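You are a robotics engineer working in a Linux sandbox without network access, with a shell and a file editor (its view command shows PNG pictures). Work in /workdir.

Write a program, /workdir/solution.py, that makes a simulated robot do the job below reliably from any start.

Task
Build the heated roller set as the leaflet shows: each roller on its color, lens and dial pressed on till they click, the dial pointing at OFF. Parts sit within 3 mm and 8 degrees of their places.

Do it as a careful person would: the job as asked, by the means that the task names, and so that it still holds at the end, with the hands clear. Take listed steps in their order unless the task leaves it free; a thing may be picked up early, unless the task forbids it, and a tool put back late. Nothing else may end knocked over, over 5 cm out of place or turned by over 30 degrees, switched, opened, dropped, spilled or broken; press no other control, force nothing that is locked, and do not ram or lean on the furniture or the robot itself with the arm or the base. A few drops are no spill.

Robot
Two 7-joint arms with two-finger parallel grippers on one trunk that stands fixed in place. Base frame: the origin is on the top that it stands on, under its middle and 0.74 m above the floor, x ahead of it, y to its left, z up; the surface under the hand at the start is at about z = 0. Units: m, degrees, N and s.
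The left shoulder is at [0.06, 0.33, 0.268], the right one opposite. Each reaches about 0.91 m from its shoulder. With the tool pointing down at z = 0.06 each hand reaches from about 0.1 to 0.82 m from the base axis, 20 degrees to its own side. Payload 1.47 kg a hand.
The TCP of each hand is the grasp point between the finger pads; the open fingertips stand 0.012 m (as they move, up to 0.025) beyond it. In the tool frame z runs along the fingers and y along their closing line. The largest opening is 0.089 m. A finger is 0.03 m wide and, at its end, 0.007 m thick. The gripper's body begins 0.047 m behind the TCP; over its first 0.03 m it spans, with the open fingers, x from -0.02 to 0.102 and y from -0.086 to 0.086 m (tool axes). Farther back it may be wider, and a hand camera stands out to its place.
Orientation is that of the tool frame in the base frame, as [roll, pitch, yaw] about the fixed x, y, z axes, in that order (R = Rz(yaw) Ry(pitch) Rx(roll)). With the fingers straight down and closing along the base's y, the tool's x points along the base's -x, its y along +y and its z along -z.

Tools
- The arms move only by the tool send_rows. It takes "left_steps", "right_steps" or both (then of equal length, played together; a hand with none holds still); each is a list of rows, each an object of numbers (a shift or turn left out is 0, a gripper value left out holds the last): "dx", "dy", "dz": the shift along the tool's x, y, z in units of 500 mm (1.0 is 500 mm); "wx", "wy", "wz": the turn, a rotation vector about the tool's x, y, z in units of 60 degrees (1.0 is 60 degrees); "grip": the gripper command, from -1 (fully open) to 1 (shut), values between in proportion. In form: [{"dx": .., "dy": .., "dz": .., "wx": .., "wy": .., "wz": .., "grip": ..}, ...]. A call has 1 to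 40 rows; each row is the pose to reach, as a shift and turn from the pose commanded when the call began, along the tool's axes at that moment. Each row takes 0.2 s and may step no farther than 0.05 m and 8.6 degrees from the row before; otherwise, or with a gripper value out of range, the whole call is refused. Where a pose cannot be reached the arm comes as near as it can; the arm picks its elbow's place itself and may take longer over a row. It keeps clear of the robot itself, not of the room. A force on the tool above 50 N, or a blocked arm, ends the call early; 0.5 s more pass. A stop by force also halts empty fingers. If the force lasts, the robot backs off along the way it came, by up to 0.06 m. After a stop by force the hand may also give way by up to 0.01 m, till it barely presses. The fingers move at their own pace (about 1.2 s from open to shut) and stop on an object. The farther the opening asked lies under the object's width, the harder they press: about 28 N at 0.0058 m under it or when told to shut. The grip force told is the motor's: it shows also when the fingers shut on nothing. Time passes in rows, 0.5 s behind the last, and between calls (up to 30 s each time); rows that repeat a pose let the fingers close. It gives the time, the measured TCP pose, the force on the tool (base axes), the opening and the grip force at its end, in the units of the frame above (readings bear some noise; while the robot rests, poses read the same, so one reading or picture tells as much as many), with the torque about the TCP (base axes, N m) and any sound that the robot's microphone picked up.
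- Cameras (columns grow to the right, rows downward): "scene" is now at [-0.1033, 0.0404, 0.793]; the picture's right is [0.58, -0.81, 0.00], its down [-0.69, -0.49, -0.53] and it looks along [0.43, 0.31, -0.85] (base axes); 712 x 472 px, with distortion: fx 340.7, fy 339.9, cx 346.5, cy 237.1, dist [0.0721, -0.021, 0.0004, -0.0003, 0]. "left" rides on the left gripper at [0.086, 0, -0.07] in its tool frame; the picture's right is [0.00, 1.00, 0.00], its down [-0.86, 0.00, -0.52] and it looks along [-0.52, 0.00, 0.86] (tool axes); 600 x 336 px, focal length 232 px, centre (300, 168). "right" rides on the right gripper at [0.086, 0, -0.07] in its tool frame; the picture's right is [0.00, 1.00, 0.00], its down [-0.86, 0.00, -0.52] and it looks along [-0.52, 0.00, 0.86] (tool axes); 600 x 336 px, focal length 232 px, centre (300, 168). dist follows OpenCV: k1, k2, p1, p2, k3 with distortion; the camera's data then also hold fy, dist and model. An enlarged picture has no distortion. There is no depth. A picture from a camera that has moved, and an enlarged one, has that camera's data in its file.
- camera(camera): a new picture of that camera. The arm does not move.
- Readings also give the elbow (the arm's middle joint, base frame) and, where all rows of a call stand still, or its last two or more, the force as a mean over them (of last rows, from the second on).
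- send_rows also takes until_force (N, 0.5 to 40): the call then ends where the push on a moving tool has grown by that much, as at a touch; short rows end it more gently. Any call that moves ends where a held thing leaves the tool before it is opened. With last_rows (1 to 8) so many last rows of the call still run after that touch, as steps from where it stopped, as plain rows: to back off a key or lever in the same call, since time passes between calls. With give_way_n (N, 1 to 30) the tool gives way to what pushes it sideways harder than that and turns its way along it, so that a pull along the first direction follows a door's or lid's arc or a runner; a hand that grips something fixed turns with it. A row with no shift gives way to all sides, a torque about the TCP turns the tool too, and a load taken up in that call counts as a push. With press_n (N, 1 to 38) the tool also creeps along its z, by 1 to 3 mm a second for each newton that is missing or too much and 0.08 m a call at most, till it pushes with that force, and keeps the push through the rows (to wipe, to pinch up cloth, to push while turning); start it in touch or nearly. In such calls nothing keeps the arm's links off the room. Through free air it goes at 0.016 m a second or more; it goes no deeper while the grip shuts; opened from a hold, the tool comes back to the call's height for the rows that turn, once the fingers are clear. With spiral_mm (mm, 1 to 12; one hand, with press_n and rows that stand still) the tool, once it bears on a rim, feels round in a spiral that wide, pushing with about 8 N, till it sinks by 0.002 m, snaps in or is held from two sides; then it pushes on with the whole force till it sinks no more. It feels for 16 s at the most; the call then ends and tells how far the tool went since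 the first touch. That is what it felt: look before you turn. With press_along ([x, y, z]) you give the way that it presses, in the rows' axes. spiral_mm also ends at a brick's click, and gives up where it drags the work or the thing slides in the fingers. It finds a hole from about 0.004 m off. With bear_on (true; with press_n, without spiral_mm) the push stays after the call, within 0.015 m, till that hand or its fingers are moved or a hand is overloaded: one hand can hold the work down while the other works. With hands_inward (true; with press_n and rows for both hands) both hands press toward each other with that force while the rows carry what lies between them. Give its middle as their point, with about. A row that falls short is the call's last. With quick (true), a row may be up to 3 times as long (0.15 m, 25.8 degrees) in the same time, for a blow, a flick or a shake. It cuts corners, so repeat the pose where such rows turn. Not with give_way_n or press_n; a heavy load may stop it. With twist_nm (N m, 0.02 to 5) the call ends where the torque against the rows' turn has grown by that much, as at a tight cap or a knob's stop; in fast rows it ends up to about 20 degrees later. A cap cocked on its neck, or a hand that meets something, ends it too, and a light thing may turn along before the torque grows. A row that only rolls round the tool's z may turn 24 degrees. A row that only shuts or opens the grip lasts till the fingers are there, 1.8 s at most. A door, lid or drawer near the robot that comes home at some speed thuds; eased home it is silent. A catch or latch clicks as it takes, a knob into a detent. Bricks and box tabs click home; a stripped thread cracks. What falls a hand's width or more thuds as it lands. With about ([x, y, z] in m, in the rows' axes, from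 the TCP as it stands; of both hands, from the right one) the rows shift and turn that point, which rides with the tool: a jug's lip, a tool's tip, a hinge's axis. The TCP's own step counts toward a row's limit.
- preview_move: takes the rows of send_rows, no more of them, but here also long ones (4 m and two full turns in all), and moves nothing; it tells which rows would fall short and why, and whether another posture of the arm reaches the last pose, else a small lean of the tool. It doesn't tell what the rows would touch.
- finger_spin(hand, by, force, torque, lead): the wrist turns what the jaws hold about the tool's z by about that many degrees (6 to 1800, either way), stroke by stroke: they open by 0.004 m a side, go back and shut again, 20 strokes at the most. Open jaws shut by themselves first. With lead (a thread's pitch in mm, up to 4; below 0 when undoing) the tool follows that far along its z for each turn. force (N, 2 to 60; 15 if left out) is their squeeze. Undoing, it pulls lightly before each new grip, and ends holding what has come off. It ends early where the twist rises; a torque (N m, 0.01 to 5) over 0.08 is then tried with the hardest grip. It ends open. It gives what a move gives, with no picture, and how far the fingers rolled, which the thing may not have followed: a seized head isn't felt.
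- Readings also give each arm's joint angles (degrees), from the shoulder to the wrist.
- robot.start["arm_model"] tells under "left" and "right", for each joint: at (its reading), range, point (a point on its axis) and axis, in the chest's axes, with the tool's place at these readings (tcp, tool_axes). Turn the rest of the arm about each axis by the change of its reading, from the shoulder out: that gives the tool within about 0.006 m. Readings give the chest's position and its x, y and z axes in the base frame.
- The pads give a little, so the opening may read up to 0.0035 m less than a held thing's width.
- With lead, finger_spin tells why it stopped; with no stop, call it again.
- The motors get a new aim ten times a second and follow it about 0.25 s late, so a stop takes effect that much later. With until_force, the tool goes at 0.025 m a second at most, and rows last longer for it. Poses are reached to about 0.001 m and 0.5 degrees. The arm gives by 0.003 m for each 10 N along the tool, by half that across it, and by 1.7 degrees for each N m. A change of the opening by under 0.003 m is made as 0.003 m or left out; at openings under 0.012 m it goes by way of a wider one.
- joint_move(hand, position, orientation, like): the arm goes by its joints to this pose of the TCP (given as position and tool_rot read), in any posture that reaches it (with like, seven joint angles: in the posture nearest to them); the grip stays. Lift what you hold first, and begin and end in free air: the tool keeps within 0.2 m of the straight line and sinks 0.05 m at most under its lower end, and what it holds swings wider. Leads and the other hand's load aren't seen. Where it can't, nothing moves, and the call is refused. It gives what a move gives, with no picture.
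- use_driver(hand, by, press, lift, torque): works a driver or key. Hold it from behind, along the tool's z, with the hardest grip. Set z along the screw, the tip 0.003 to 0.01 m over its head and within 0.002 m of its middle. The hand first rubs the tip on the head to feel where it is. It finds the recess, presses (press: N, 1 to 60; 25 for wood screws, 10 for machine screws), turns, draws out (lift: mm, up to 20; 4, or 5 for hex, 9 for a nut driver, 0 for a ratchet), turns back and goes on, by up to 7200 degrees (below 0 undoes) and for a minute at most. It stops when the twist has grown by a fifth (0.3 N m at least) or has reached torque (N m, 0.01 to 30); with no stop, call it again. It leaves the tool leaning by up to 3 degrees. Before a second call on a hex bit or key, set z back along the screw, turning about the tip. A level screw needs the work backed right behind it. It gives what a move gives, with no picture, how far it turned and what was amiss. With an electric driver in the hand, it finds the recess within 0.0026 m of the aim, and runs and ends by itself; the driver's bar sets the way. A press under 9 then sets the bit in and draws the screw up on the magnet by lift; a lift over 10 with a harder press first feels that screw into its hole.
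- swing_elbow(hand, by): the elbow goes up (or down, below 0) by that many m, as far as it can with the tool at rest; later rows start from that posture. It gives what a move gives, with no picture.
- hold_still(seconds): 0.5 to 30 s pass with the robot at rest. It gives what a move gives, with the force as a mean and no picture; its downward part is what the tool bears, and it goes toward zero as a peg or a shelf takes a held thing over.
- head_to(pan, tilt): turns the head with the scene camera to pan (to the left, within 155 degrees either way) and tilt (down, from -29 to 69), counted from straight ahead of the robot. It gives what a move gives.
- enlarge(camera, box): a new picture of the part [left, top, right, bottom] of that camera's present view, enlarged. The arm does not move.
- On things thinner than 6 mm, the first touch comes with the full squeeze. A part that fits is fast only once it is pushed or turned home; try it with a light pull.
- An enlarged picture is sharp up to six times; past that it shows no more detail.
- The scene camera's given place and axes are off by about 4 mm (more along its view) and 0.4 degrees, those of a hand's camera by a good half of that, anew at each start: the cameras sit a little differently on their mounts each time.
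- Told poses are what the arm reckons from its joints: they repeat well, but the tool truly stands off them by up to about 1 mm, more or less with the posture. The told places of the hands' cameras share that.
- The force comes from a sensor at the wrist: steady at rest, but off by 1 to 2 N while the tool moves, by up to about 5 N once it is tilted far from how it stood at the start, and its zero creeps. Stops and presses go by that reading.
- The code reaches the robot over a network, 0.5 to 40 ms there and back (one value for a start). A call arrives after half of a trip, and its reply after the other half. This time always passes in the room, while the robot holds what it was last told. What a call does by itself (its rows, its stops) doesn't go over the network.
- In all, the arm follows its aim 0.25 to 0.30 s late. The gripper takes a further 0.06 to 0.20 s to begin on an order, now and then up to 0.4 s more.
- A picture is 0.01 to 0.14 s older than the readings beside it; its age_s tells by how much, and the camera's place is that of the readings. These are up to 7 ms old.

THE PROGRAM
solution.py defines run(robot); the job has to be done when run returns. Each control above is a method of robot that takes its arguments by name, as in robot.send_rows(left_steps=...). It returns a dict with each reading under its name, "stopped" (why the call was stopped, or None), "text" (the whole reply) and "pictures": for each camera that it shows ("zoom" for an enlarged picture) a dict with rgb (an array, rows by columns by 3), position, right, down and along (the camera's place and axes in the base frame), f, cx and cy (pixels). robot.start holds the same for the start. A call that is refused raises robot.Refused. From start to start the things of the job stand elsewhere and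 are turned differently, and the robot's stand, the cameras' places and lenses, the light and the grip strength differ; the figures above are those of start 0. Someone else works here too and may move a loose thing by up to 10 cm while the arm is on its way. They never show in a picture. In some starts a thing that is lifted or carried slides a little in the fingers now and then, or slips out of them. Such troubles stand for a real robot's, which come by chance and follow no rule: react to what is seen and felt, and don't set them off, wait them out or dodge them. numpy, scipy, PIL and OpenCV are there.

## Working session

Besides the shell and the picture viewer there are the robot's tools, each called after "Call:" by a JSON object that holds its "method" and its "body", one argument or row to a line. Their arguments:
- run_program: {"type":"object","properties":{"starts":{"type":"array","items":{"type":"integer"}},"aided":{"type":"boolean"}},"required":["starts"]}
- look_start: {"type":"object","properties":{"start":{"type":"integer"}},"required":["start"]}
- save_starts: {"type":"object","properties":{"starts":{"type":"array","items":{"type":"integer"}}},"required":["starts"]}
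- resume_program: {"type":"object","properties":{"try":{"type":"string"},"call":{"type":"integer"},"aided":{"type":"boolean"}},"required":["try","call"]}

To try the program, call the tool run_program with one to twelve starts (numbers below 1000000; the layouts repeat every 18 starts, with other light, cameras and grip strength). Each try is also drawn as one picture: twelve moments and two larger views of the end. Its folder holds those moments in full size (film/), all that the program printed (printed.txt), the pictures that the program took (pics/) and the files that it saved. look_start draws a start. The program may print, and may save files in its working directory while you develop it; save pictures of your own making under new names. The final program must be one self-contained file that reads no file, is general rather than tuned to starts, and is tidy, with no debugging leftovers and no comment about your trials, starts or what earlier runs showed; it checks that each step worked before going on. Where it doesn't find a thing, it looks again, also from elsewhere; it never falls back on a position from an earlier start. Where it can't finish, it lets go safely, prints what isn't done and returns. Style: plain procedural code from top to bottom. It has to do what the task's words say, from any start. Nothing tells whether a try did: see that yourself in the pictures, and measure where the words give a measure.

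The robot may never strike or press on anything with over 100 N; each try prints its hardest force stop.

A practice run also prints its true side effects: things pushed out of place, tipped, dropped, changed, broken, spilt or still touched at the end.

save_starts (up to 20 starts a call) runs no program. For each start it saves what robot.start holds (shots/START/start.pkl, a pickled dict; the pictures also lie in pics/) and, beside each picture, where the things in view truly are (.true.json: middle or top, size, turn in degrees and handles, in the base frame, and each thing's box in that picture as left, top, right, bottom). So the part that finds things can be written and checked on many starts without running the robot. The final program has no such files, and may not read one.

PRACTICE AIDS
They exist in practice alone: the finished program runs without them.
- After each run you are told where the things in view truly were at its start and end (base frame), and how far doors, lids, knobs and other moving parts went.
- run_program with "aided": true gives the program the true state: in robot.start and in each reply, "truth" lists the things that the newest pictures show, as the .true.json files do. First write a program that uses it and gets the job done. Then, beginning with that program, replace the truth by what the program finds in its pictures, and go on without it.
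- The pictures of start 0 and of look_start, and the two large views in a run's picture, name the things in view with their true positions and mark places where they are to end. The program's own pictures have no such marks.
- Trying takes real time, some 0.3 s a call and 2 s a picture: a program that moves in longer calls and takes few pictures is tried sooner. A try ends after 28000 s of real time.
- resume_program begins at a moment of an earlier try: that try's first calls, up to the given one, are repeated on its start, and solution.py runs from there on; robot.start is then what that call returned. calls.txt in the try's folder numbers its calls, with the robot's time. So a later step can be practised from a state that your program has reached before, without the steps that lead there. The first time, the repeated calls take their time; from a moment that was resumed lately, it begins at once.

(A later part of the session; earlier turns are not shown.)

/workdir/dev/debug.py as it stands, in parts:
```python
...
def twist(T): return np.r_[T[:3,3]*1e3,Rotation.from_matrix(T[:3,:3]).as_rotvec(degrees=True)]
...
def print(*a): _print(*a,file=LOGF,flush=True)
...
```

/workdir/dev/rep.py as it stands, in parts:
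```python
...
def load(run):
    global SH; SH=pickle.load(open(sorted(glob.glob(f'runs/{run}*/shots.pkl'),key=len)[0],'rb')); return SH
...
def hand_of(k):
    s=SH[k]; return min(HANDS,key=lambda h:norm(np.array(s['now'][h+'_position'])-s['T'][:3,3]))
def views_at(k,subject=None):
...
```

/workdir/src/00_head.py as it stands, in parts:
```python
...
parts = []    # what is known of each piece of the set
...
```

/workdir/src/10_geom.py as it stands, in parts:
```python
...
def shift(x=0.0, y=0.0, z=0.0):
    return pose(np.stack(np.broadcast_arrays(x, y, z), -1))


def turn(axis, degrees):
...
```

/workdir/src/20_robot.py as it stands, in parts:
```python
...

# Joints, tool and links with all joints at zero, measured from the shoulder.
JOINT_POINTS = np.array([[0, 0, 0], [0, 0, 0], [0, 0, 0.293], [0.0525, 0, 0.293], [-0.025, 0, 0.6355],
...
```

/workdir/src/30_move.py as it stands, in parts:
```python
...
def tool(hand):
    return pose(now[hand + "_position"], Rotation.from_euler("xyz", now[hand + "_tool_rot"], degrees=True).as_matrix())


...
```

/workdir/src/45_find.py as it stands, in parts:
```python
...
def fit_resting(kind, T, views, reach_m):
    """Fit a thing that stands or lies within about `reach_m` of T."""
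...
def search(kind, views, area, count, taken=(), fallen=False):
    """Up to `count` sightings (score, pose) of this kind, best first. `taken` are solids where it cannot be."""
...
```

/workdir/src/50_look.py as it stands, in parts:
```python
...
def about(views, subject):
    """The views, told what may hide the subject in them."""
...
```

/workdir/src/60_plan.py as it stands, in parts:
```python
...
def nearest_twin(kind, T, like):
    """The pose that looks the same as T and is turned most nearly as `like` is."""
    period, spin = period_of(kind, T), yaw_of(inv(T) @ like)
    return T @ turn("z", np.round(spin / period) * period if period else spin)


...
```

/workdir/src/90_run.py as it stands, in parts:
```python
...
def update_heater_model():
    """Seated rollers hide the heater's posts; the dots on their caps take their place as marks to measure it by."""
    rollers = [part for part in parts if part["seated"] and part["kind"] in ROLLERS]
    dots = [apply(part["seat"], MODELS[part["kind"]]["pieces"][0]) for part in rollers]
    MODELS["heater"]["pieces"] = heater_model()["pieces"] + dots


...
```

Call:
{"method": "run_program", "body": {
  "starts": [54,55,56,57,59,61,64,65,67,68,70,83]
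}}

```text
start 54: the program ran to its end; ended at 703 s after 580 calls; force stops 0; side effects: none; picture: runs/038_start54/film.png
truly, at the start (base frame, m): roller heater middle [0.383, 0.262, 0.05], turned -90.0 degrees; roller deck middle [0.139, 0.467, 0.017], turned -176.0 degrees; large roller middle [0.381, -0.016, 0.031], turned -90.0 degrees; large roller middle [0.565, 0.072, 0.031], turned -96.0 degrees; medium roller middle [0.309, -0.016, 0.031], turned -90.0 degrees; small roller middle [0.453, 0.109, 0.031], turned -90.0 degrees; small roller middle [0.309, 0.046, 0.031], turned -90.0 degrees; small roller middle [0.381, 0.109, 0.031], turned -90.0 degrees; small roller middle [0.266, 0.205, 0.031], turned -64.0 degrees; medium roller middle [0.329, 0.108, 0.031], turned 94.0 degrees; large roller middle [0.475, 0.051, 0.031], turned -87.0 degrees; large roller middle [0.42, 0.036, 0.031], turned -89.0 degrees; pin tub middle [0.21, 0.246, 0.018], turned 66.0 degrees; roller cover middle [0.408, 0.513, 0.05], turned -92.0 degrees; heat dial middle [0.247, 0.092, 0.009], turned 107.0 degrees; lamp lens middle [0.215, -0.006, 0.007], turned 56.0 degrees
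truly, at the end (base frame, m): roller heater middle [0.383, 0.263, 0.05], turned -91.0 degrees; roller deck middle [0.408, 0.262, 0.061], turned 89.0 degrees; large roller middle [0.379, 0.182, 0.083], turned -91.0 degrees; large roller middle [0.436, 0.302, 0.083], turned -38.0 degrees; medium roller middle [0.38, 0.262, 0.083], turned -16.0 degrees; small roller middle [0.436, 0.221, 0.083], turned -76.0 degrees; small roller middle [0.381, 0.342, 0.083], turned -61.0 degrees; small roller middle [0.435, 0.182, 0.083], turned -50.0 degrees; small roller middle [0.381, 0.302, 0.083], turned 10.0 degrees; medium roller middle [0.436, 0.262, 0.083], turned 93.0 degrees; large roller middle [0.38, 0.222, 0.083], turned -43.0 degrees; large roller middle [0.436, 0.342, 0.083], turned -29.0 degrees; pin tub middle [0.325, 0.339, 0.05], turned -10.0 degrees; roller cover middle [0.409, 0.262, 0.092], turned -91.0 degrees; heat dial middle [0.323, 0.193, 0.051], turned -89.0 degrees; lamp lens middle [0.324, 0.263, 0.045], turned 28.0 degrees
things round the large roller are not as they were
    [320] moved pin tub [208.93 245.56  -0.01]
things round the small roller are not as they were
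The roller set is built.
    [703] cpu 58.7485 pictures 135
real 1465

start 55: the program ran to its end; ended at 650 s after 524 calls; force stops 0; side effects: none; picture: runs/038_start55/film.png
truly, at the start (base frame, m): roller heater middle [0.294, 0.325, 0.05], turned -87.0 degrees; roller deck middle [0.055, 0.512, 0.013], turned -164.0 degrees; large roller middle [0.307, 0.017, 0.031], turned -91.0 degrees; large roller middle [0.528, 0.119, 0.031], turned -71.0 degrees; medium roller middle [0.259, 0.035, 0.031], turned -90.0 degrees; small roller middle [0.518, 0.192, 0.031], turned -163.0 degrees; small roller middle [0.378, 0.163, 0.031], turned 77.0 degrees; small roller middle [0.331, 0.159, 0.031], turned -90.0 degrees; small roller middle [0.161, 0.269, 0.031], turned -168.0 degrees; medium roller middle [0.259, 0.159, 0.031], turned -90.0 degrees; large roller middle [0.472, 0.117, 0.031], turned -88.0 degrees; large roller middle [0.354, 0.099, 0.031], turned -57.0 degrees; pin tub middle [0.039, 0.183, 0.018], turned 51.0 degrees; roller cover middle [0.369, 0.581, 0.05], turned -92.0 degrees; heat dial middle [0.117, 0.183, 0.009], turned -115.0 degrees; lamp lens middle [0.149, 0.003, 0.007], turned 96.0 degrees
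truly, at the end (base frame, m): roller heater middle [0.295, 0.321, 0.05], turned -88.0 degrees; roller deck middle [0.32, 0.322, 0.061], turned 92.0 degrees; large roller middle [0.346, 0.363, 0.083], turned -14.0 degrees; large roller middle [0.294, 0.281, 0.083], turned -99.0 degrees; medium roller middle [0.292, 0.321, 0.083], turned -36.0 degrees; small roller middle [0.289, 0.4, 0.083], turned -176.0 degrees; small roller middle [0.349, 0.283, 0.083], turned 124.0 degrees; small roller middle [0.35, 0.242, 0.083], turned -73.0 degrees; small roller middle [0.29, 0.36, 0.083], turned 163.0 degrees; medium roller middle [0.348, 0.322, 0.083], turned -28.0 degrees; large roller middle [0.345, 0.402, 0.083], turned -71.0 degrees; large roller middle [0.295, 0.241, 0.083], turned -10.0 degrees; pin tub middle [0.233, 0.394, 0.05], turned -127.0 degrees; roller cover middle [0.319, 0.321, 0.092], turned -88.0 degrees; heat dial middle [0.238, 0.249, 0.051], turned -90.0 degrees; lamp lens middle [0.236, 0.319, 0.045], turned 89.0 degrees
The roller set is built.
    [650] cpu 57.5341 pictures 121
real 1463

start 56: the program ran to its end; ended at 646 s after 533 calls; force stops 0; side effects: none; picture: runs/038_start56/film.png
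truly, at the start (base frame, m): roller heater middle [0.385, 0.173, 0.05], turned -87.0 degrees; roller deck middle [0.203, 0.467, 0.018], turned -14.0 degrees; large roller middle [0.381, -0.115, 0.031], turned -90.0 degrees; large roller middle [0.453, -0.115, 0.031], turned -90.0 degrees; medium roller middle [0.185, -0.115, 0.031], turned 12.0 degrees; small roller middle [0.415, 0.018, 0.031], turned 159.0 degrees; small roller middle [0.309, -0.053, 0.031], turned -90.0 degrees; small roller middle [0.365, 0.023, 0.031], turned -2.0 degrees; small roller middle [0.112, 0.064, 0.031], turned -101.0 degrees; medium roller middle [0.309, 0.009, 0.031], turned -90.0 degrees; large roller middle [0.472, -0.014, 0.031], turned -87.0 degrees; large roller middle [0.358, -0.06, 0.031], turned -101.0 degrees; pin tub middle [0.212, 0.09, 0.018], turned 66.0 degrees; roller cover middle [0.403, 0.426, 0.05], turned -85.0 degrees; heat dial middle [0.093, -0.071, 0.009], turned -70.0 degrees; lamp lens middle [0.196, -0.169, 0.007], turned -170.0 degrees
truly, at the end (base frame, m): roller heater middle [0.385, 0.173, 0.05], turned -87.0 degrees; roller deck middle [0.41, 0.173, 0.061], turned -87.0 degrees; large roller middle [0.384, 0.133, 0.083], turned -102.0 degrees; large roller middle [0.386, 0.092, 0.083], turned -87.0 degrees; medium roller middle [0.382, 0.172, 0.083], turned 89.0 degrees; small roller middle [0.379, 0.252, 0.083], turned 176.0 degrees; small roller middle [0.442, 0.095, 0.083], turned -133.0 degrees; small roller middle [0.439, 0.135, 0.083], turned 31.0 degrees; small roller middle [0.381, 0.212, 0.083], turned 6.0 degrees; medium roller middle [0.438, 0.176, 0.083], turned -148.0 degrees; large roller middle [0.436, 0.215, 0.083], turned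 -69.0 degrees; large roller middle [0.434, 0.254, 0.083], turned -114.0 degrees; pin tub middle [0.323, 0.246, 0.05], turned 144.0 degrees; roller cover middle [0.41, 0.173, 0.092], turned -87.0 degrees; heat dial middle [0.329, 0.1, 0.051], turned -89.0 degrees; lamp lens middle [0.326, 0.17, 0.045], turned -102.0 degrees
things round the large roller are not as they were
The roller set is built.
    [646] cpu 54.7693 pictures 123
real 1395

start 57: the program ran to its end; ended at 632 s after 528 calls; force stops 0; side effects: none; picture: runs/038_start57/film.png
truly, at the start (base frame, m): roller heater middle [0.388, 0.186, 0.05], turned -92.0 degrees; roller deck middle [0.259, 0.433, 0.02], turned -94.0 degrees; large roller middle [0.246, -0.022, 0.031], turned -81.0 degrees; large roller middle [0.409, -0.106, 0.031], turned -80.0 degrees; medium roller middle [0.28, -0.152, 0.031], turned -34.0 degrees; small roller middle [0.46, 0.032, 0.031], turned 32.0 degrees; small roller middle [0.227, 0.055, 0.031], turned -20.0 degrees; small roller middle [0.381, 0.009, 0.031], turned -90.0 degrees; small roller middle [0.152, 0.051, 0.031], turned -111.0 degrees; medium roller middle [0.313, 0.028, 0.031], turned -6.0 degrees; large roller middle [0.481, -0.066, 0.031], turned -101.0 degrees; large roller middle [0.325, -0.092, 0.031], turned -102.0 degrees; pin tub middle [0.199, 0.215, 0.018], turned 13.0 degrees; roller cover middle [0.431, 0.434, 0.05], turned -89.0 degrees; heat dial middle [0.151, -0.003, 0.009], turned 124.0 degrees; lamp lens middle [0.143, -0.152, 0.007], turned 172.0 degrees
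truly, at the end (base frame, m): roller heater middle [0.388, 0.186, 0.05], turned -92.0 degrees; roller deck middle [0.412, 0.185, 0.061], turned -91.0 degrees; large roller middle [0.443, 0.265, 0.083], turned -67.0 degrees; large roller middle [0.383, 0.106, 0.083], turned -31.0 degrees; medium roller middle [0.385, 0.186, 0.083], turned -20.0 degrees; small roller middle [0.44, 0.144, 0.083], turned 15.0 degrees; small roller middle [0.439, 0.105, 0.083], turned -36.0 degrees; small roller middle [0.387, 0.266, 0.083], turned -46.0 degrees; small roller middle [0.386, 0.226, 0.083], turned -67.0 degrees; medium roller middle [0.441, 0.185, 0.083], turned -52.0 degrees; large roller middle [0.441, 0.224, 0.083], turned -31.0 degrees; large roller middle [0.383, 0.146, 0.083], turned -91.0 degrees; pin tub middle [0.33, 0.262, 0.05], turned -4.0 degrees; roller cover middle [0.413, 0.184, 0.092], turned -91.0 degrees; heat dial middle [0.327, 0.118, 0.051], turned -92.0 degrees; lamp lens middle [0.329, 0.188, 0.045], turned -62.0 degrees
the dial has turned in the fingers
The roller set is built.
    [632] cpu 53.9804 pictures 123
real 1363

start 59: the program ran to its end; ended at 643 s after 529 calls; force stops 0; side effects: none; picture: runs/038_start59/film.png
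truly, at the start (base frame, m): roller heater middle [0.367, 0.27, 0.05], turned -89.0 degrees; large roller middle [0.367, -0.034, 0.031], turned -99.0 degrees; large roller middle [0.548, -0.009, 0.031], turned -94.0 degrees; medium roller middle [0.309, -0.016, 0.031], turned -90.0 degrees; small roller middle [0.453, 0.109, 0.031], turned -90.0 degrees; small roller middle [0.248, 0.092, 0.031], turned 123.0 degrees; small roller middle [0.381, 0.109, 0.031], turned -90.0 degrees; small roller middle [0.066, 0.116, 0.031], turned -86.0 degrees; medium roller middle [0.206, 0.163, 0.031], turned -110.0 degrees; large roller middle [0.45, 0.007, 0.031], turned -96.0 degrees; large roller middle [0.33, 0.035, 0.031], turned -88.0 degrees; pin tub middle [0.176, 0.271, 0.018], turned 55.0 degrees; roller cover middle [0.427, 0.52, 0.05], turned -95.0 degrees; heat dial middle [0.084, 0.056, 0.009], turned 21.0 degrees; lamp lens middle [0.121, 0.005, 0.007], turned 10.0 degrees; face plate middle [0.405, -0.127, 0.011], turned -90.0 degrees
truly, at the end (base frame, m): roller heater middle [0.366, 0.269, 0.05], turned -89.0 degrees; roller deck middle [0.391, 0.269, 0.061], turned -89.0 degrees; large roller middle [0.364, 0.229, 0.083], turned -23.0 degrees; large roller middle [0.365, 0.19, 0.083], turned -107.0 degrees; medium roller middle [0.364, 0.269, 0.083], turned -74.0 degrees; small roller middle [0.42, 0.23, 0.083], turned -44.0 degrees; small roller middle [0.421, 0.191, 0.083], turned 155.0 degrees; small roller middle [0.363, 0.309, 0.083], turned -74.0 degrees; small roller middle [0.362, 0.349, 0.083], turned -25.0 degrees; medium roller middle [0.42, 0.27, 0.083], turned -124.0 degrees; large roller middle [0.418, 0.351, 0.083], turned -81.0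 degrees; large roller middle [0.419, 0.31, 0.083], turned -87.0 degrees; pin tub middle [0.306, 0.343, 0.05], turned -124.0 degrees; roller cover middle [0.392, 0.269, 0.092], turned -89.0 degrees; heat dial middle [0.309, 0.198, 0.051], turned -92.0 degrees; lamp lens middle [0.307, 0.268, 0.045], turned 106.0 degrees
    [574] REFUSED joint_move [  73.79   48.35    0.32   58.77  -14.42   65.5  -117.  ] [68.4 39.7  8.  75.9  8.3 72.5 56.9] it found no way there; nothing moved
    [574] REFUSED joint_move [  74.72   39.04    2.43   63.91   -6.78   54.85 -103.84] [68.4 39.7  8.  75.9  8.3 72.5 56.9] it found no way there; nothing moved
The roller set is built.
    [643] cpu 54.2419 pictures 121
real 1387

start 61: the program ran to its end; ended at 850 s after 666 calls; force stops 0; side effects: none; picture: runs/038_start61/film.png
truly, at the start (base frame, m): roller heater middle [0.366, 0.228, 0.05], turned -90.0 degrees; roller deck middle [0.248, 0.481, 0.02], turned 98.0 degrees; large roller middle [0.36, -0.082, 0.031], turned -82.0 degrees; large roller middle [0.489, -0.075, 0.031], turned -96.0 degrees; medium roller middle [0.233, -0.029, 0.031], turned 55.0 degrees; small roller middle [0.467, 0.067, 0.031], turned -11.0 degrees; small roller middle [0.303, 0.016, 0.031], turned -117.0 degrees; small roller middle [0.381, 0.059, 0.031], turned -90.0 degrees; small roller middle [0.237, 0.059, 0.031], turned -90.0 degrees; medium roller middle [0.309, 0.059, 0.031], turned -90.0 degrees; large roller middle [0.433, 0.007, 0.031], turned -88.0 degrees; large roller middle [0.36, 0.013, 0.031], turned 100.0 degrees; pin tub middle [0.18, 0.267, 0.018], turned 2.0 degrees; roller cover middle [0.416, 0.477, 0.05], turned -95.0 degrees; heat dial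 middle [0.11, 0.098, 0.009], turned -82.0 degrees; lamp lens middle [0.283, -0.109, 0.007], turned 110.0 degrees
truly, at the end (base frame, m): roller heater middle [0.366, 0.228, 0.05], turned -90.0 degrees; roller deck middle [0.391, 0.228, 0.061], turned 90.0 degrees; large roller middle [0.364, 0.148, 0.083], turned -36.0 degrees; large roller middle [0.419, 0.268, 0.083], turned -126.0 degrees; medium roller middle [0.363, 0.228, 0.083], turned 85.0 degrees; small roller middle [0.42, 0.188, 0.083], turned 4.0 degrees; small roller middle [0.362, 0.307, 0.083], turned 3.0 degrees; small roller middle [0.419, 0.149, 0.083], turned -106.0 degrees; small roller middle [0.363, 0.268, 0.083], turned -105.0 degrees; medium roller middle [0.419, 0.228, 0.083], turned -103.0 degrees; large roller middle [0.419, 0.308, 0.083], turned -43.0 degrees; large roller middle [0.363, 0.188, 0.083], turned 0.0 degrees; pin tub middle [0.306, 0.303, 0.05], turned 152.0 degrees; roller cover middle [0.391, 0.228, 0.092], turned -90.0 degrees; heat dial middle [0.307, 0.158, 0.051], turned -89.0 degrees; lamp lens middle [0.307, 0.228, 0.045], turned -104.0 degrees
the large roller is no longer between the fingers
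    [552] REFUSED joint_move [ 86.27  -8.42 -31.79 101.    -8.81  59.77 -60.68] [ 139.3   18.1 -101.6  133.3   22.3   52.8  -50.1] it found no way there; nothing moved
things round the cover are not as they were
The roller set is built.
    [850] cpu 149.34 pictures 171
real 1676

start 64: the program ran to its end; ended at 657 s after 531 calls; force stops 0; side effects: none; picture: runs/038_start64/film.png
truly, at the start (base frame, m): roller heater middle [0.344, 0.227, 0.05], turned -92.0 degrees; roller deck middle [0.27, 0.482, 0.02], turned -90.0 degrees; large roller middle [0.417, -0.08, 0.031], turned -114.0 degrees; large roller middle [0.565, 0.013, 0.031], turned -155.0 degrees; medium roller middle [0.36, 0.012, 0.031], turned 28.0 degrees; small roller middle [0.453, 0.059, 0.031], turned -90.0 degrees; small roller middle [0.309, -0.004, 0.031], turned -90.0 degrees; small roller middle [0.381, 0.059, 0.031], turned -90.0 degrees; small roller middle [0.177, 0.141, 0.031], turned -31.0 degrees; medium roller middle [0.309, 0.059, 0.031], turned -90.0 degrees; large roller middle [0.497, 0.001, 0.031], turned -108.0 degrees; large roller middle [0.262, -0.012, 0.031], turned -91.0 degrees; pin tub middle [0.14, 0.262, 0.018], turned -38.0 degrees; roller cover middle [0.417, 0.482, 0.05], turned -90.0 degrees; heat dial middle [0.167, 0.026, 0.009], turned -80.0 degrees; lamp lens middle [0.086, -0.1, 0.007], turned -85.0 degrees
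truly, at the end (base frame, m): roller heater middle [0.343, 0.228, 0.05], turned -92.0 degrees; roller deck middle [0.368, 0.227, 0.061], turned -92.0 degrees; large roller middle [0.339, 0.188, 0.083], turned -131.0 degrees; large roller middle [0.398, 0.266, 0.083], turned -97.0 degrees; medium roller middle [0.341, 0.228, 0.083], turned 86.0 degrees; small roller middle [0.394, 0.146, 0.083], turned -48.0 degrees; small roller middle [0.395, 0.185, 0.083], turned -17.0 degrees; small roller middle [0.342, 0.268, 0.083], turned -167.0 degrees; small roller middle [0.343, 0.307, 0.083], turned 12.0 degrees; medium roller middle [0.397, 0.226, 0.083], turned -158.0 degrees; large roller middle [0.338, 0.147, 0.083], turned -109.0 degrees; large roller middle [0.4, 0.305, 0.083], turned -18.0 degrees; pin tub middle [0.287, 0.305, 0.05], turned 95.0 degrees; roller cover middle [0.369, 0.226, 0.092], turned -92.0 degrees; heat dial middle [0.282, 0.16, 0.051], turned -92.0 degrees; lamp lens middle [0.284, 0.23, 0.045], turned -127.0 degrees
The roller set is built.
    [657] cpu 55.8034 pictures 121
real 1445

start 65: the program ran to its end; ended at 658 s after 562 calls; force stops 0; side effects: none; picture: runs/038_start65/film.png
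truly, at the start (base frame, m): roller heater middle [0.36, 0.181, 0.05], turned -86.0 degrees; roller deck middle [0.27, 0.433, 0.02], turned -90.0 degrees; large roller middle [0.407, -0.122, 0.031], turned -88.0 degrees; large roller middle [0.641, -0.038, 0.031], turned 110.0 degrees; medium roller middle [0.309, -0.115, 0.031], turned -90.0 degrees; small roller middle [0.526, 0.045, 0.031], turned -68.0 degrees; small roller middle [0.309, -0.053, 0.031], turned -90.0 degrees; small roller middle [0.429, -0.009, 0.031], turned -133.0 degrees; small roller middle [0.092, 0.056, 0.031], turned 41.0 degrees; medium roller middle [0.309, 0.009, 0.031], turned -90.0 degrees; large roller middle [0.473, -0.065, 0.031], turned -96.0 degrees; large roller middle [0.356, -0.055, 0.031], turned -83.0 degrees; pin tub middle [0.135, 0.137, 0.018], turned -177.0 degrees; roller cover middle [0.417, 0.433, 0.05], turned -90.0 degrees; heat dial middle [0.174, -0.067, 0.009], turned 160.0 degrees; lamp lens middle [0.239, -0.142, 0.007], turned 43.0 degrees
truly, at the end (base frame, m): roller heater middle [0.36, 0.181, 0.05], turned -86.0 degrees; roller deck middle [0.385, 0.183, 0.061], turned -86.0 degrees; large roller middle [0.361, 0.141, 0.083], turned -85.0 degrees; large roller middle [0.411, 0.226, 0.083], turned 174.0 degrees; medium roller middle [0.358, 0.182, 0.083], turned -56.0 degrees; small roller middle [0.419, 0.106, 0.083], turned -79.0 degrees; small roller middle [0.352, 0.261, 0.083], turned -11.0 degrees; small roller middle [0.355, 0.221, 0.083], turned -144.0 degrees; small roller middle [0.416, 0.146, 0.083], turned 61.0 degrees; medium roller middle [0.413, 0.186, 0.083], turned -56.0 degrees; large roller middle [0.364, 0.102, 0.083], turned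 -46.0 degrees; large roller middle [0.407, 0.266, 0.083], turned -34.0 degrees; pin tub middle [0.296, 0.251, 0.05], turned 172.0 degrees; roller cover middle [0.386, 0.184, 0.092], turned -86.0 degrees; heat dial middle [0.307, 0.107, 0.051], turned -85.0 degrees; lamp lens middle [0.301, 0.177, 0.045], turned 120.0 degrees
The roller set is built.
    [658] cpu 52.444 pictures 131
real 1370

start 67: the program ran to its end; ended at 650 s after 554 calls; force stops 0; side effects: none; picture: runs/038_start67/film.png
truly, at the start (base frame, m): roller heater middle [0.321, 0.293, 0.05], turned 2.0 degrees; roller deck middle [0.27, 0.532, 0.02], turned -90.0 degrees; large roller middle [0.359, -0.022, 0.031], turned -78.0 degrees; large roller middle [0.454, 0.014, 0.031], turned -92.0 degrees; medium roller middle [0.29, -0.007, 0.031], turned -49.0 degrees; small roller middle [0.335, 0.162, 0.031], turned -27.0 degrees; small roller middle [0.309, 0.046, 0.031], turned -90.0 degrees; small roller middle [0.435, 0.083, 0.031], turned -103.0 degrees; small roller middle [0.156, 0.203, 0.031], turned 29.0 degrees; medium roller middle [0.309, 0.109, 0.031], turned -90.0 degrees; large roller middle [0.529, -0.016, 0.031], turned 138.0 degrees; large roller middle [0.359, 0.054, 0.031], turned -157.0 degrees; roller cover middle [0.405, 0.52, 0.05], turned -87.0 degrees; heat dial middle [0.211, 0.095, 0.009], turned -47.0 degrees; lamp lens middle [0.128, 0.078, 0.007], turned -127.0 degrees; roller set leaflet middle [0.586, 0.3, 0.133], turned -90.0 degrees
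truly, at the end (base frame, m): roller heater middle [0.321, 0.293, 0.05], turned 2.0 degrees; roller deck middle [0.319, 0.318, 0.061], turned 3.0 degrees; large roller middle [0.278, 0.344, 0.083], turned 30.0 degrees; large roller middle [0.36, 0.292, 0.083], turned -30.0 degrees; medium roller middle [0.321, 0.29, 0.083], turned 28.0 degrees; small roller middle [0.281, 0.289, 0.083], turned 20.0 degrees; small roller middle [0.398, 0.349, 0.083], turned -101.0 degrees; small roller middle [0.358, 0.348, 0.083], turned -55.0 degrees; small roller middle [0.241, 0.287, 0.083], turned 62.0 degrees; medium roller middle [0.318, 0.346, 0.083], turned -58.0 degrees; large roller middle [0.4, 0.294, 0.083], turned -144.0 degrees; large roller middle [0.238, 0.342, 0.083], turned -125.0 degrees; pin tub middle [0.249, 0.231, 0.05], turned -41.0 degrees; roller cover middle [0.319, 0.318, 0.092], turned 2.0 degrees; heat dial middle [0.394, 0.237, 0.051], turned 3.0 degrees; lamp lens middle [0.324, 0.234, 0.045], turned 179.0 degrees
The roller set is built.
    [650] cpu 55.9622 pictures 131
real 1377

start 68: the program ran to its end; ended at 655 s after 533 calls; force stops 0; side effects: none; picture: runs/038_start68/film.png
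truly, at the start (base frame, m): roller heater middle [0.349, 0.132, 0.05], turned -94.0 degrees; roller deck middle [0.259, 0.383, 0.02], turned 84.0 degrees; large roller middle [0.381, -0.166, 0.031], turned -90.0 degrees; large roller middle [0.542, -0.167, 0.031], turned 112.0 degrees; medium roller middle [0.309, -0.166, 0.031], turned -90.0 degrees; small roller middle [0.453, -0.041, 0.031], turned -90.0 degrees; small roller middle [0.309, -0.104, 0.031], turned -90.0 degrees; small roller middle [0.381, -0.041, 0.031], turned -90.0 degrees; small roller middle [0.083, -0.051, 0.031], turned 56.0 degrees; medium roller middle [0.196, 0.018, 0.031], turned -40.0 degrees; large roller middle [0.511, -0.01, 0.031], turned -79.0 degrees; large roller middle [0.477, -0.131, 0.031], turned -85.0 degrees; pin tub middle [0.147, 0.15, 0.018], turned -49.0 degrees; roller cover middle [0.417, 0.382, 0.05], turned -90.0 degrees; heat dial middle [0.171, -0.069, 0.009], turned 100.0 degrees; lamp lens middle [0.187, -0.193, 0.007], turned 86.0 degrees
truly, at the end (base frame, m): roller heater middle [0.352, 0.128, 0.05], turned -95.0 degrees; roller deck middle [0.377, 0.126, 0.061], turned 85.0 degrees; large roller middle [0.346, 0.088, 0.083], turned -49.0 degrees; large roller middle [0.343, 0.048, 0.083], turned -178.0 degrees; medium roller middle [0.349, 0.128, 0.083], turned 25.0 degrees; small roller middle [0.398, 0.043, 0.083], turned -5.0 degrees; small roller middle [0.355, 0.208, 0.083], turned -49.0 degrees; small roller middle [0.401, 0.084, 0.083], turned -95.0 degrees; small roller middle [0.352, 0.168, 0.083], turned -170.0 degrees; medium roller middle [0.404, 0.123, 0.083], turned 14.0 degrees; large roller middle [0.411, 0.203, 0.083], turned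 -23.0 degrees; large roller middle [0.407, 0.163, 0.083], turned -30.0 degrees; pin tub middle [0.299, 0.207, 0.05], turned -84.0 degrees; roller cover middle [0.376, 0.125, 0.092], turned -95.0 degrees; heat dial middle [0.288, 0.063, 0.051], turned -95.0 degrees; lamp lens middle [0.293, 0.133, 0.045], turned -82.0 degrees
The roller set is built.
    [655] cpu 52.1945 pictures 121
real 1520

start 70: the program ran to its end; ended at 934 s after 710 calls; force stops 0; side effects: none; picture: runs/038_start70/film.png
truly, at the start (base frame, m): roller heater middle [0.359, 0.286, 0.05], turned -91.0 degrees; roller deck middle [0.22, 0.532, 0.017], turned 151.0 degrees; large roller middle [0.331, -0.005, 0.031], turned 100.0 degrees; large roller middle [0.408, -0.015, 0.031], turned -99.0 degrees; medium roller middle [0.267, -0.028, 0.031], turned -82.0 degrees; small roller middle [0.492, 0.218, 0.031], turned 17.0 degrees; small roller middle [0.203, 0.121, 0.031], turned -178.0 degrees; small roller middle [0.394, 0.119, 0.031], turned 61.0 degrees; small roller middle [0.08, 0.185, 0.031], turned -70.0 degrees; medium roller middle [0.302, 0.089, 0.031], turned 147.0 degrees; large roller middle [0.434, 0.069, 0.031], turned -89.0 degrees; large roller middle [0.381, 0.046, 0.031], turned -90.0 degrees; roller cover middle [0.417, 0.532, 0.05], turned -90.0 degrees; heat dial middle [0.135, 0.145, 0.009], turned -61.0 degrees; lamp lens middle [0.219, -0.15, 0.007], turned -156.0 degrees; face plate middle [0.405, -0.127, 0.011], turned -90.0 degrees
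truly, at the end (base frame, m): roller heater middle [0.358, 0.281, 0.05], turned -91.0 degrees; roller deck middle [0.383, 0.281, 0.061], turned 89.0 degrees; large roller middle [0.355, 0.242, 0.083], turned 115.0 degrees; large roller middle [0.412, 0.321, 0.083], turned -25.0 degrees; medium roller middle [0.412, 0.281, 0.083], turned -8.0 degrees; small roller middle [0.411, 0.241, 0.083], turned -28.0 degrees; small roller middle [0.356, 0.361, 0.083], turned -179.0 degrees; small roller middle [0.41, 0.201, 0.083], turned 90.0 degrees; small roller middle [0.356, 0.321, 0.083], turned -40.0 degrees; medium roller middle [0.356, 0.281, 0.083], turned 161.0 degrees; large roller middle [0.412, 0.36, 0.083], turned -59.0 degrees; large roller middle [0.355, 0.202, 0.083], turned -91.0 degrees; pin tub middle [0.301, 0.358, 0.05], turned 59.0 degrees; roller cover middle [0.382, 0.282, 0.092], turned -91.0 degrees; heat dial middle [0.298, 0.212, 0.051], turned -92.0 degrees; lamp lens middle [0.299, 0.282, 0.045], turned -122.0 degrees
the large roller has turned in the fingers
    [212] REFUSED joint_move [-10.82 -16.12  16.85 125.8   -2.52  49.42 -49.41] [-43.5  14.3  96.5 131.6 -18.   51.4 -40.4] it found no way there; nothing moved
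the dial is no longer between the fingers
things round the dial are not as they were
things round the dial are not as they were
the dial was not offered as expected
    [697] REFUSED joint_move [  62.54   18.4     6.19  108.79  -12.48   40.21 -147.  ] [  6.2 -36.4  -3.1 153.8  58.7  78.6  24.1] it found no way there; nothing moved
the cover is no longer between the fingers
The roller set is built.
    [934] cpu 127.0876 pictures 181
real 1828

start 83: the program ran to its end; ended at 690 s after 560 calls; force stops 0; side effects: none; picture: runs/038_start83/film.png
truly, at the start (base frame, m): roller heater middle [0.36, 0.181, 0.05], turned -86.0 degrees; roller deck middle [0.27, 0.433, 0.02], turned -90.0 degrees; large roller middle [0.407, -0.122, 0.031], turned -88.0 degrees; large roller middle [0.641, -0.038, 0.031], turned 110.0 degrees; medium roller middle [0.309, -0.115, 0.031], turned -90.0 degrees; small roller middle [0.526, 0.045, 0.031], turned -68.0 degrees; small roller middle [0.309, -0.053, 0.031], turned -90.0 degrees; small roller middle [0.429, -0.009, 0.031], turned -133.0 degrees; small roller middle [0.092, 0.056, 0.031], turned 41.0 degrees; medium roller middle [0.309, 0.009, 0.031], turned -90.0 degrees; large roller middle [0.473, -0.065, 0.031], turned -96.0 degrees; large roller middle [0.356, -0.055, 0.031], turned -83.0 degrees; pin tub middle [0.135, 0.137, 0.018], turned -177.0 degrees; roller cover middle [0.417, 0.433, 0.05], turned -90.0 degrees; heat dial middle [0.174, -0.067, 0.009], turned 160.0 degrees; lamp lens middle [0.239, -0.142, 0.007], turned 43.0 degrees
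truly, at the end (base frame, m): roller heater middle [0.361, 0.185, 0.05], turned -85.0 degrees; roller deck middle [0.386, 0.187, 0.061], turned -85.0 degrees; large roller middle [0.362, 0.145, 0.083], turned -54.0 degrees; large roller middle [0.407, 0.269, 0.083], turned 110.0 degrees; medium roller middle [0.358, 0.184, 0.083], turned -26.0 degrees; small roller middle [0.42, 0.11, 0.083], turned -49.0 degrees; small roller middle [0.352, 0.264, 0.083], turned 20.0 degrees; small roller middle [0.355, 0.224, 0.083], turned -128.0 degrees; small roller middle [0.417, 0.149, 0.083], turned 91.0 degrees; medium roller middle [0.415, 0.189, 0.083], turned 4.0 degrees; large roller middle [0.365, 0.105, 0.083], turned -46.0 degrees; large roller middle [0.411, 0.229, 0.083], turned -17.0 degrees; pin tub middle [0.296, 0.255, 0.05], turned -158.0 degrees; roller cover middle [0.387, 0.188, 0.092], turned -85.0 degrees; heat dial middle [0.308, 0.111, 0.051], turned -86.0 degrees; lamp lens middle [0.302, 0.181, 0.045], turned -141.0 degrees
The roller set is built.
    [690] cpu 55.1936 pictures 131
real 1529
```

```bash
cd /workdir; cat runs/038_start54/printed.txt | head; grep -rl "truly" runs/038_start54 | head; for r in runs/038*; do echo $r $(sed -n '/plan cover/,$p' $r/log.txt | grep "lowered\|press\|touched\| in \|check" | cut -c10-62 | tr '\n' '|'); done
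```

```text
things round the large roller are not as they were
    [320] moved pin tub [208.93 245.56  -0.01]
things round the small roller are not as they were
The roller set is built.
    [703] cpu 58.7485 pictures 135
real 1465
runs/038_start54 STOP stopped in row 6 (left hand): touch| lowered 0.0004 [0.3, 0.5, -1.5] [0.13, 0.12, 0.01]| in 0.0004| STOP stopped in row 12 (left hand): touch| touched cover True 0.0008| check cover [ 0.16 0.75 -0.04 -0. 0.02 -0.05] 0.|
runs/038_start55 STOP stopped in row 9 (left hand): touch| lowered 0.0068 [-0.5, 0.0, -2.5] [0.0, -0.06, 0.01]| press 10 {'spiral_mm': 5} 0.1491 False [5.3, -2.2, 4| STOP stopped in row 4 (left hand): touch| in -0.0022| STOP stopped in row 11 (left hand): touch| touched cover True 0.0009| check cover [ 0.3 -0.36 -0.01 0. 0.01 -0.01] 0.|
runs/038_start56 STOP stopped in row 7 (left hand): touch| lowered -0.0017 [0.0, -0.1, -2.6] [0.03, 0.02, 0.0]| in -0.0017| STOP stopped in row 12 (left hand): touch| touched cover True 0.0009| check cover [ 0.68 0.2 -0.02 0. -0.02 0.02] 0.|
runs/038_start57 STOP stopped in row 9 (left hand): touch| lowered -0.0028 [0.2, 0.4, -2.3] [0.13, 0.02, -0.02]| in -0.0028| STOP stopped in row 12 (left hand): touch| touched cover True 0.0002| check cover [ 1.22 0.6 -0.04 0. 0.01 0.21] 0.|
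runs/038_start59 STOP stopped in row 7 (left hand): touch| lowered -0.0002 [-0.4, 0.3, -2.7] [-0.04, -0.06, 0.0| in -0.0002| STOP stopped in row 12 (left hand): touch| touched cover True 0.001| check cover [ 0.31 0.23 -0.01 -0. 0.01 -0.2 ] 0.|
runs/038_start61 STOP stopped in row 6 (left hand): touch| lowered 0.0009 [-0.3, 0.0, 0.7] [0.25, -0.13, 0.0]| in 0.0009| STOP stopped in row 11 (left hand): touch| touched cover True 0.0011| check cover [-0.06 -0.08 -0.03 -0. -0.01 -0. ] 0.|
runs/038_start64 STOP stopped in row 9 (left hand): touch| lowered 0.0073 [0.1, 0.2, -2.5] [-0.01, 0.02, -0.04]| STOP stopped in row 8 (left hand): it sank and bears| press 10 {'spiral_mm': 5} 0.1496 False [0.0, 0.4, -2| STOP stopped in row 4 (left hand): touch| in -0.0026| STOP stopped in row 12 (left hand): touch| touched cover True 0.0004| check cover [ 0.53 0.61 -0.03 0. 0.02 -0.13] 0.|
runs/038_start65 STOP stopped in row 8 (left hand): touch| lowered 0.0085 [-1.2, 0.0, -2.4] [0.0, -0.19, -0.01]| STOP stopped in row 8 (left hand): it sank and bears| press 10 {'spiral_mm': 5} 0.1534 False [-0.8, -1.1, | STOP stopped in row 4 (left hand): touch| in -0.0017| STOP stopped in row 12 (left hand): touch| touched cover True 0.0007| check cover [-0.75 0.43 -0.02 -0. 0.01 -0.17] 0.|
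runs/038_start67 STOP stopped in row 7 (left hand): touch| lowered -0.0001 [2.8, 0.4, -2.3] [-0.15, -0.18, -0.1| in -0.0001| STOP stopped in row 12 (left hand): touch| touched cover True 0.0009| check cover [ 0.28 -0.22 0.01 0. -0.02 -0.16] 0.|
runs/038_start68 STOP stopped in row 8 (left hand): touch| lowered 0.0086 [-0.1, 0.0, -2.1] [-0.01, -0.03, -0.0| press 10 {'spiral_mm': 5} 0.148 False [4.2, 3.8, 3.7| STOP stopped in row 4 (left hand): touch| in -0.0026| STOP stopped in row 11 (left hand): touch| touched cover True 0.0012| check cover [ 0.78 -1.03 -0.02 0. 0. -0.1 ] 0.|
runs/038_start70 STOP stopped in row 5 (left hand): the held thing le| STOP stopped in row 8 (left hand): touch| lowered 0.0093 [0.2, 0.1, -2.2] [0.01, 0.06, -0.02]| press 10 {'spiral_mm': 5} 0.1493 False [5.2, -3.9, 6| STOP stopped in row 4 (left hand): touch| in -0.0005| STOP stopped in row 12 (left hand): touch| touched cover True 0.0011| check cover [-1.32 -1.16 -0.01 -0. 0. -0.06] 0.|
runs/038_start83 STOP stopped in row 9 (left hand): touch| lowered 0.0073 [0.4, 0.2, -2.3] [-0.05, 0.05, 0.01]| press 10 {'spiral_mm': 5} 0.1493 False [-6.6, 2.9, 7| STOP stopped in row 4 (left hand): touch| in -0.0021| STOP stopped in row 12 (left hand): touch| touched cover True 0.0006| check cover [-1.24 1.27 0.02 -0. 0.01 -0.11] 0.|
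```

```bash
cd /workdir && export OMP_NUM_THREADS=1 OPENBLAS_NUM_THREADS=1 && for s in 54 55 56 64 68 83; do echo "== $s"; sed -n '/plan cover/,$p' runs/038_start$s/log.txt | grep -v "touched\|check\|built\|cpu" | cut -c5-190; done; cat dev/t50.py
```

```text
== 54
[656] plan cover left 0 185 [-68. -15.  37. 135.  11.  58.  51.] [ -0.    -0.   107.96   0.   180.     0.  ]
[666] sight cover [-4.29  0.62 -0.09  0.   -0.06  0.06] 0.78 0.9412
[668] sight cover [ 0.36  0.35 -0.45  0.04 -0.01  0.68] 0.5306 0.9312
[672] closed 0.0141 0.0136 [0.4, 0.4, 0.9]
[678] held cover [ 7.16  0.28 -0.81  0.09 -5.21 -0.08] 0.3209
[678] held cover [ 0.33  0.05 -7.91  0.01 -0.37 -0.04] 0.7482
[678] heater [ 0.28 -0.47 -0.17 -0.02  0.03 -0.23] 0.7945
[681] held cover [-0.38 -0.59  1.52 -0.35  1.07 -0.18] 0.6912
[681] heater [-0.12 -0.02 -0.12 -0.02  0.    0.01] 0.6544
[687] STOP stopped in row 6 (left hand): touch
[689] lowered 0.0004 [0.3, 0.5, -1.5] [0.13, 0.12, 0.01]
[689] in 0.0004
[699] STOP stopped in row 12 (left hand): touch
[703] heater [-0.15  0.17  0.06  0.02  0.07  0.  ] 0.7337
== 55
[591] plan cover left 0 154 [ 15. -19. -51. 134. -17.  59.  63.] [ -0.    -0.   107.96   0.   180.     0.  ]
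[595] sight cover [-0.76 -0.62 -0.03  0.   -0.02 -0.84] 0.74 0.8554
[597] sight cover [-0.22 -0.07 -0.46  0.09 -0.01  0.32] 0.6345 0.9394
[601] closed 0.014 0.0136 [-0.8, 0.2, -0.3]
[608] held cover [-1.37 -0.39 -1.34 -0.07 -0.01  0.03] 0.6565
[608] heater [-0.99  0.08  0.03 -0.    0.02  0.29] 0.7917
[610] held cover [-0.1   0.16 -0.35  0.06 -0.15 -0.02] 0.7812
[610] heater [ 0.36  0.12 -0.17  0.06 -0.03 -0.17] 0.7537
[615] STOP stopped in row 9 (left hand): touch
[616] lowered 0.0068 [-0.5, 0.0, -2.5] [0.0, -0.06, 0.01]
[634] press 10 {'spiral_mm': 5} 0.1491 False [5.3, -2.2, 4.6] [-0.02, -0.18, 0.03]
[635] STOP stopped in row 4 (left hand): touch
[637] in -0.0022
[647] STOP stopped in row 11 (left hand): touch
[650] heater [ 4.79  0.17 -0.04 -0.01 -0.01 -0.87] 0.6944
== 56
[606] plan cover left 0 100 [ -8. -20.  -8. 142.  -3.  58. -99.] [  0.     0.   107.96 180.     0.     0.  ]
[610] sight cover [-4.79  0.96 -0.05  0.    0.02 -0.09] 0.6923 0.9427
[612] sight cover [-0.03 -0.06 -0.24  0.01  0.   -0.5 ] 0.5137 0.9394
[616] closed 0.014 0.0136 [-0.2, -0.1, -0.1]
[622] held cover [-1.22 -0.34 -0.86 -0.01  1.32  0.15] 0.4375
[622] held cover [-0.25 -0.29 -2.24  0.    0.3   0.14] 0.597
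[622] held cover [ 2.02 -0.24 -2.41 -0.02  0.24  0.13] 0.5896
[622] heater [ 0.39 -0.26 -0.07  0.01 -0.03 -0.06] 0.6667
[625] held cover [-0.25 -0.04  0.3   0.06 -0.04 -0.07] 0.6439
[625] heater [-0.43  0.35 -0.18  0.06  0.01  0.07] 0.6364
[632] STOP stopped in row 7 (left hand): touch
[633] lowered -0.0017 [0.0, -0.1, -2.6] [0.03, 0.02, 0.0]
[633] in -0.0017
[643] STOP stopped in row 12 (left hand): touch
[646] heater [ 0.07 -0.41  0.09 -0.03 -0.01 -0.04] 0.6606
== 64
[606] plan cover left 0 123 [-78. -22.  51. 136.  20.  60.  51.] [ -0.    -0.   107.96   0.   180.     0.  ]
[610] sight cover [0.32 0.99 0.04 0.   0.02 0.1 ] 0.7059 0.7599
[612] sight cover [ 0.1   0.13 -0.47  0.07 -0.01  0.43] 0.5578 0.9312
[616] closed 0.0141 0.0136 [0.1, -0.3, 0.0]
[624] held cover [-1.44  0.51 -1.71  0.17 -0.19  0.27] 0.7883
[624] heater [ 0.18  0.13 -0.11 -0.01  0.01 -0.28] 0.7394
[627] held cover [ 0.04  0.31 -0.4   0.15 -0.26 -0.13] 0.6917
[627] heater [ 0.22  0.41 -0.28  0.07  0.02  0.38] 0.6148
[632] STOP stopped in row 9 (left hand): touch
[633] lowered 0.0073 [0.1, 0.2, -2.5] [-0.01, 0.02, -0.04]
[638] STOP stopped in row 8 (left hand): it sank and bears again, or is held from two sides
[638] press 10 {'spiral_mm': 5} 0.1496 False [0.0, 0.4, -2.5] [-0.03, 0.0, -0.04]
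[641] STOP stopped in row 4 (left hand): touch
[643] in -0.0026
[654] STOP stopped in row 12 (left hand): touch
[657] heater [ 0.34  0.07 -0.04 -0.01  0.01 -0.19] 0.7429
== 68
[591] plan cover left 0 149 [ -8. -19.   0. 141.   0.  58.  81.] [ -0.    -0.   107.96   0.   180.     0.  ]
[600] sight cover [ 0.54  0.18  0.02 -0.    0.01  0.84] 0.68 0.6514
[601] sight cover [ 0.09  0.21 -0.51  0.07 -0.01  0.15] 0.5541 0.9312
[605] closed 0.0141 0.0136 [-0.1, -0.3, 0.9]
[613] held cover [-1.76  0.29 -1.65  0.13  0.08  0.03] 0.7537
[613] heater [-0.91  1.41 -0.02 -0.04  0.02 -0.17] 0.8207
[616] held cover [-0.   -0.46  0.53 -0.18  0.32  0.11] 0.7259
[616] heater [ 0.1  -0.91  0.24 -0.15  0.05 -0.15] 0.7669
[620] STOP stopped in row 8 (left hand): touch
[621] lowered 0.0086 [-0.1, 0.0, -2.1] [-0.01, -0.03, -0.02]
[639] press 10 {'spiral_mm': 5} 0.148 False [4.2, 3.8, 3.7] [0.24, -0.01, -0.13]
[640] STOP stopped in row 4 (left hand): touch
[642] in -0.0026
[652] STOP stopped in row 11 (left hand): touch
[655] heater [ 4.91  2.94 -0.08  0.04  0.02  0.13] 0.7439
== 83
[625] plan cover left 0 161 [-35. -18.  18. 139.   6.  58.  69.] [ -0.    -0.   107.96   0.   180.     0.  ]
[635] sight cover [ 0.96  0.82 -0.   -0.   -0.02 -0.24] 0.68 0.9412
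[637] sight cover [ 0.09 -0.22 -0.26 -0.07 -0.02 -0.2 ] 0.6471 0.9312
[641] closed 0.0141 0.0136 [-0.5, 0.3, 1.7]
[648] held cover [-1.29 -0.57 -2.   -0.12 -0.49 -0.01] 0.6791
[648] heater [-0.52 -0.09 -0.14 -0.07  0.01 -0.13] 0.8429
[650] held cover [ 0.18 -0.78  1.   -0.3   0.53  0.1 ] 0.6917
[650] heater [-0.01  0.19 -0.14 -0.07  0.02  0.14] 0.6739
[654] STOP stopped in row 9 (left hand): touch
[656] lowered 0.0073 [0.4, 0.2, -2.3] [-0.05, 0.05, 0.01]
[674] press 10 {'spiral_mm': 5} 0.1493 False [-6.6, 2.9, 7.8] [-0.16, 0.13, -0.09]
[675] STOP stopped in row 4 (left hand): touch
[677] in -0.0021
[687] STOP stopped in row 12 (left hand): touch
[690] heater [-3.2   0.69 -0.05 -0.03  0.04  0.18] 0.6333
exec(open('dev/rep.py').read())
np.set_printoptions(precision=1,suppress=True,linewidth=200,floatmode='fixed',sign=' ')
BASE=list(MODELS['heater']['pieces'])
def caps(sel): return [apply(p["seat"], MODELS[p["kind"]]["pieces"][i]) for p in parts if p["seated"] and p["kind"] in ROLLERS for i in sel]
for run in sys.argv[1:]:
    load(run); text=open(f'runs/{run}/log.txt').read(); tail=text[text.rindex('held cover'):]
    low=re.search(r'lowered (\S+) (\[.*?\]) (\[.*?\])',tail); deck=re.search(r'check deck \[(.*?)\]',text).group(1).split()[:2]
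    n=len(SH); v=views_at(n-2,0); MODELS['heater']['pieces']=BASE+caps((0,))
    H0=parts[0]['T']; H1,s=fit_resting('heater',H0,v,0.005); seat=parts[15]['seat']
    aim=inv(H1@seat)@H0@seat
    cam=(inv(H0@seat)@v[0]['T'])[:3,3]*1e3
    v=views_at(n-1,0); H2,s=fit_resting('heater',H1,v,0.008); C=parts[15]['T']; parts[0]['T']=H2
    C=nearest_twin('cover',C,H2); rel=inv(H2@seat)@C
    F,s=fit_resting('cover',H2@seat,about(v,parts[15]),0.003)
    print(run[4:],low.group(1).rjust(7),low.group(3),'deck',deck,'aim',twist(aim)[[0,1,5]],'moved',twist(inv(H1)@H2)[[0,1,5]],'believed',twist(rel),'seen',twist(inv(H2@seat)@F)[[0,1,5]],'cam',cam.round())
```

```bash
cd /workdir && export OMP_NUM_THREADS=1 OPENBLAS_NUM_THREADS=1 && cat > dev/t54.py <<'EOF'
exec(open('dev/rep.py').read())
def log(*a): pass
np.set_printoptions(precision=1,suppress=True,linewidth=220,floatmode='fixed',sign=' ')
for run in sys.argv[1:]:
    load(run); text=open(f'runs/{run}/log.txt').read(); tail=text[text.rindex('held cover'):]
    low=re.search(r'lowered (\S+)',tail).group(1)
    n=len(SH); v=views_at(n-1,0); update_heater_model(); hand=hand_of(n-1)
    H2,s=fit_resting('heater',parts[0]['T'],v,0.008); parts[0]['T']=H2; seat=H2@parts[15]['seat']
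    F,s=fit_resting('cover',seat,about(v,parts[15]),0.003)
    rel=shift(z=-0.09)@tool(hand)
    g=SH[n-3]['parts'][15]['in_hand']; m=SH[n-1]['parts'][15]['in_hand']
    up=turn('x',180)
    def d(A): 
        A=nearest_twin('cover',A,g); D=A@inv(g); return np.r_[(A[:3,3]-g[:3,3])*1e3, twist(D)[3:]]
    print(run[4:],low.rjust(7),'measured',d(m),'seen after',d(inv(rel)@F),'seat',d(inv(rel)@seat)[[0,1,2,5]])
EOF
python dev/t54.py $(ls runs | grep -E "^038")
```

```text
start54  0.0004 measured [ 0.0 -0.5  6.4  0.3  0.7  0.2] seen after [-0.3  0.7  7.0  0.5  0.7  0.2] seat [-0.2 -0.0  6.9  0.2]
start55  0.0068 measured [ 1.5 -0.2  1.7  0.0 -0.2 -0.0] seen after [ 0.3  0.4 -0.8  0.5 -0.1 -0.1] seat [ 0.6  0.8 -0.9 -0.1]
start56 -0.0017 measured [-0.5  0.3  1.9  0.1 -0.3 -0.1] seen after [-0.1 -0.6  0.0  0.1 -0.7  0.1] seat [-0.8 -0.4  0.0  0.1]
start57 -0.0028 measured [ 1.0  0.0  2.0 -0.0 -0.4  0.0] seen after [ 0.1 -0.3 -1.1  0.4 -0.4 -0.1] seat [ 1.3 -0.9 -1.1  0.1]
start59 -0.0002 measured [-0.2 -0.0 -0.1 -0.2 -0.1  0.1] seen after [-0.7 -0.5 -0.9  0.2  0.0  0.2] seat [-0.4 -0.8 -0.9  0.0]
start61  0.0009 measured [-1.3  0.6  0.6 -0.1 -1.2 -0.2] seen after [-1.4  0.5  0.9 -0.3 -1.0  0.1] seat [-1.3  0.4  0.9  0.1]
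start64  0.0073 measured [ 1.4  0.8  2.1 -0.3 -0.5 -0.1] seen after [ 1.5  0.2 -0.9 -0.0  0.1 -0.2] seat [ 2.0 -0.4 -0.9 -0.3]
start65  0.0085 measured [-1.1 -0.5  5.9 -0.1  0.1  0.3] seen after [ 0.3 -0.1  3.8 -0.1  0.2 -0.1] seat [-0.4 -0.5  3.7 -0.2]
start67 -0.0001 measured [ 1.2  0.1  2.4  0.0 -0.7  0.2] seen after [ 2.0  0.2  1.7 -0.1 -0.3  0.2] seat [ 1.7  0.0  1.8  0.0]
start68  0.0086 measured [ 1.8 -0.2  1.1  0.1  0.4 -0.1] seen after [ 0.7  0.8 -1.7  0.3  0.6  0.2] seat [ 1.5  1.8 -1.7  0.1]
start70  0.0093 measured [ 1.1 -0.8  0.9  0.5  0.1 -0.1] seen after [-1.7 -0.3  0.4  1.5 -0.1 -0.0] seat [-3.0  0.8  0.4 -0.1]
start83  0.0073 measured [ 1.1 -1.4  1.0  0.4  0.0 -0.1] seen after [-0.1 -1.4 -0.4 -0.7  1.0 -0.0] seat [-1.4 -2.7 -0.4 -0.1]
```

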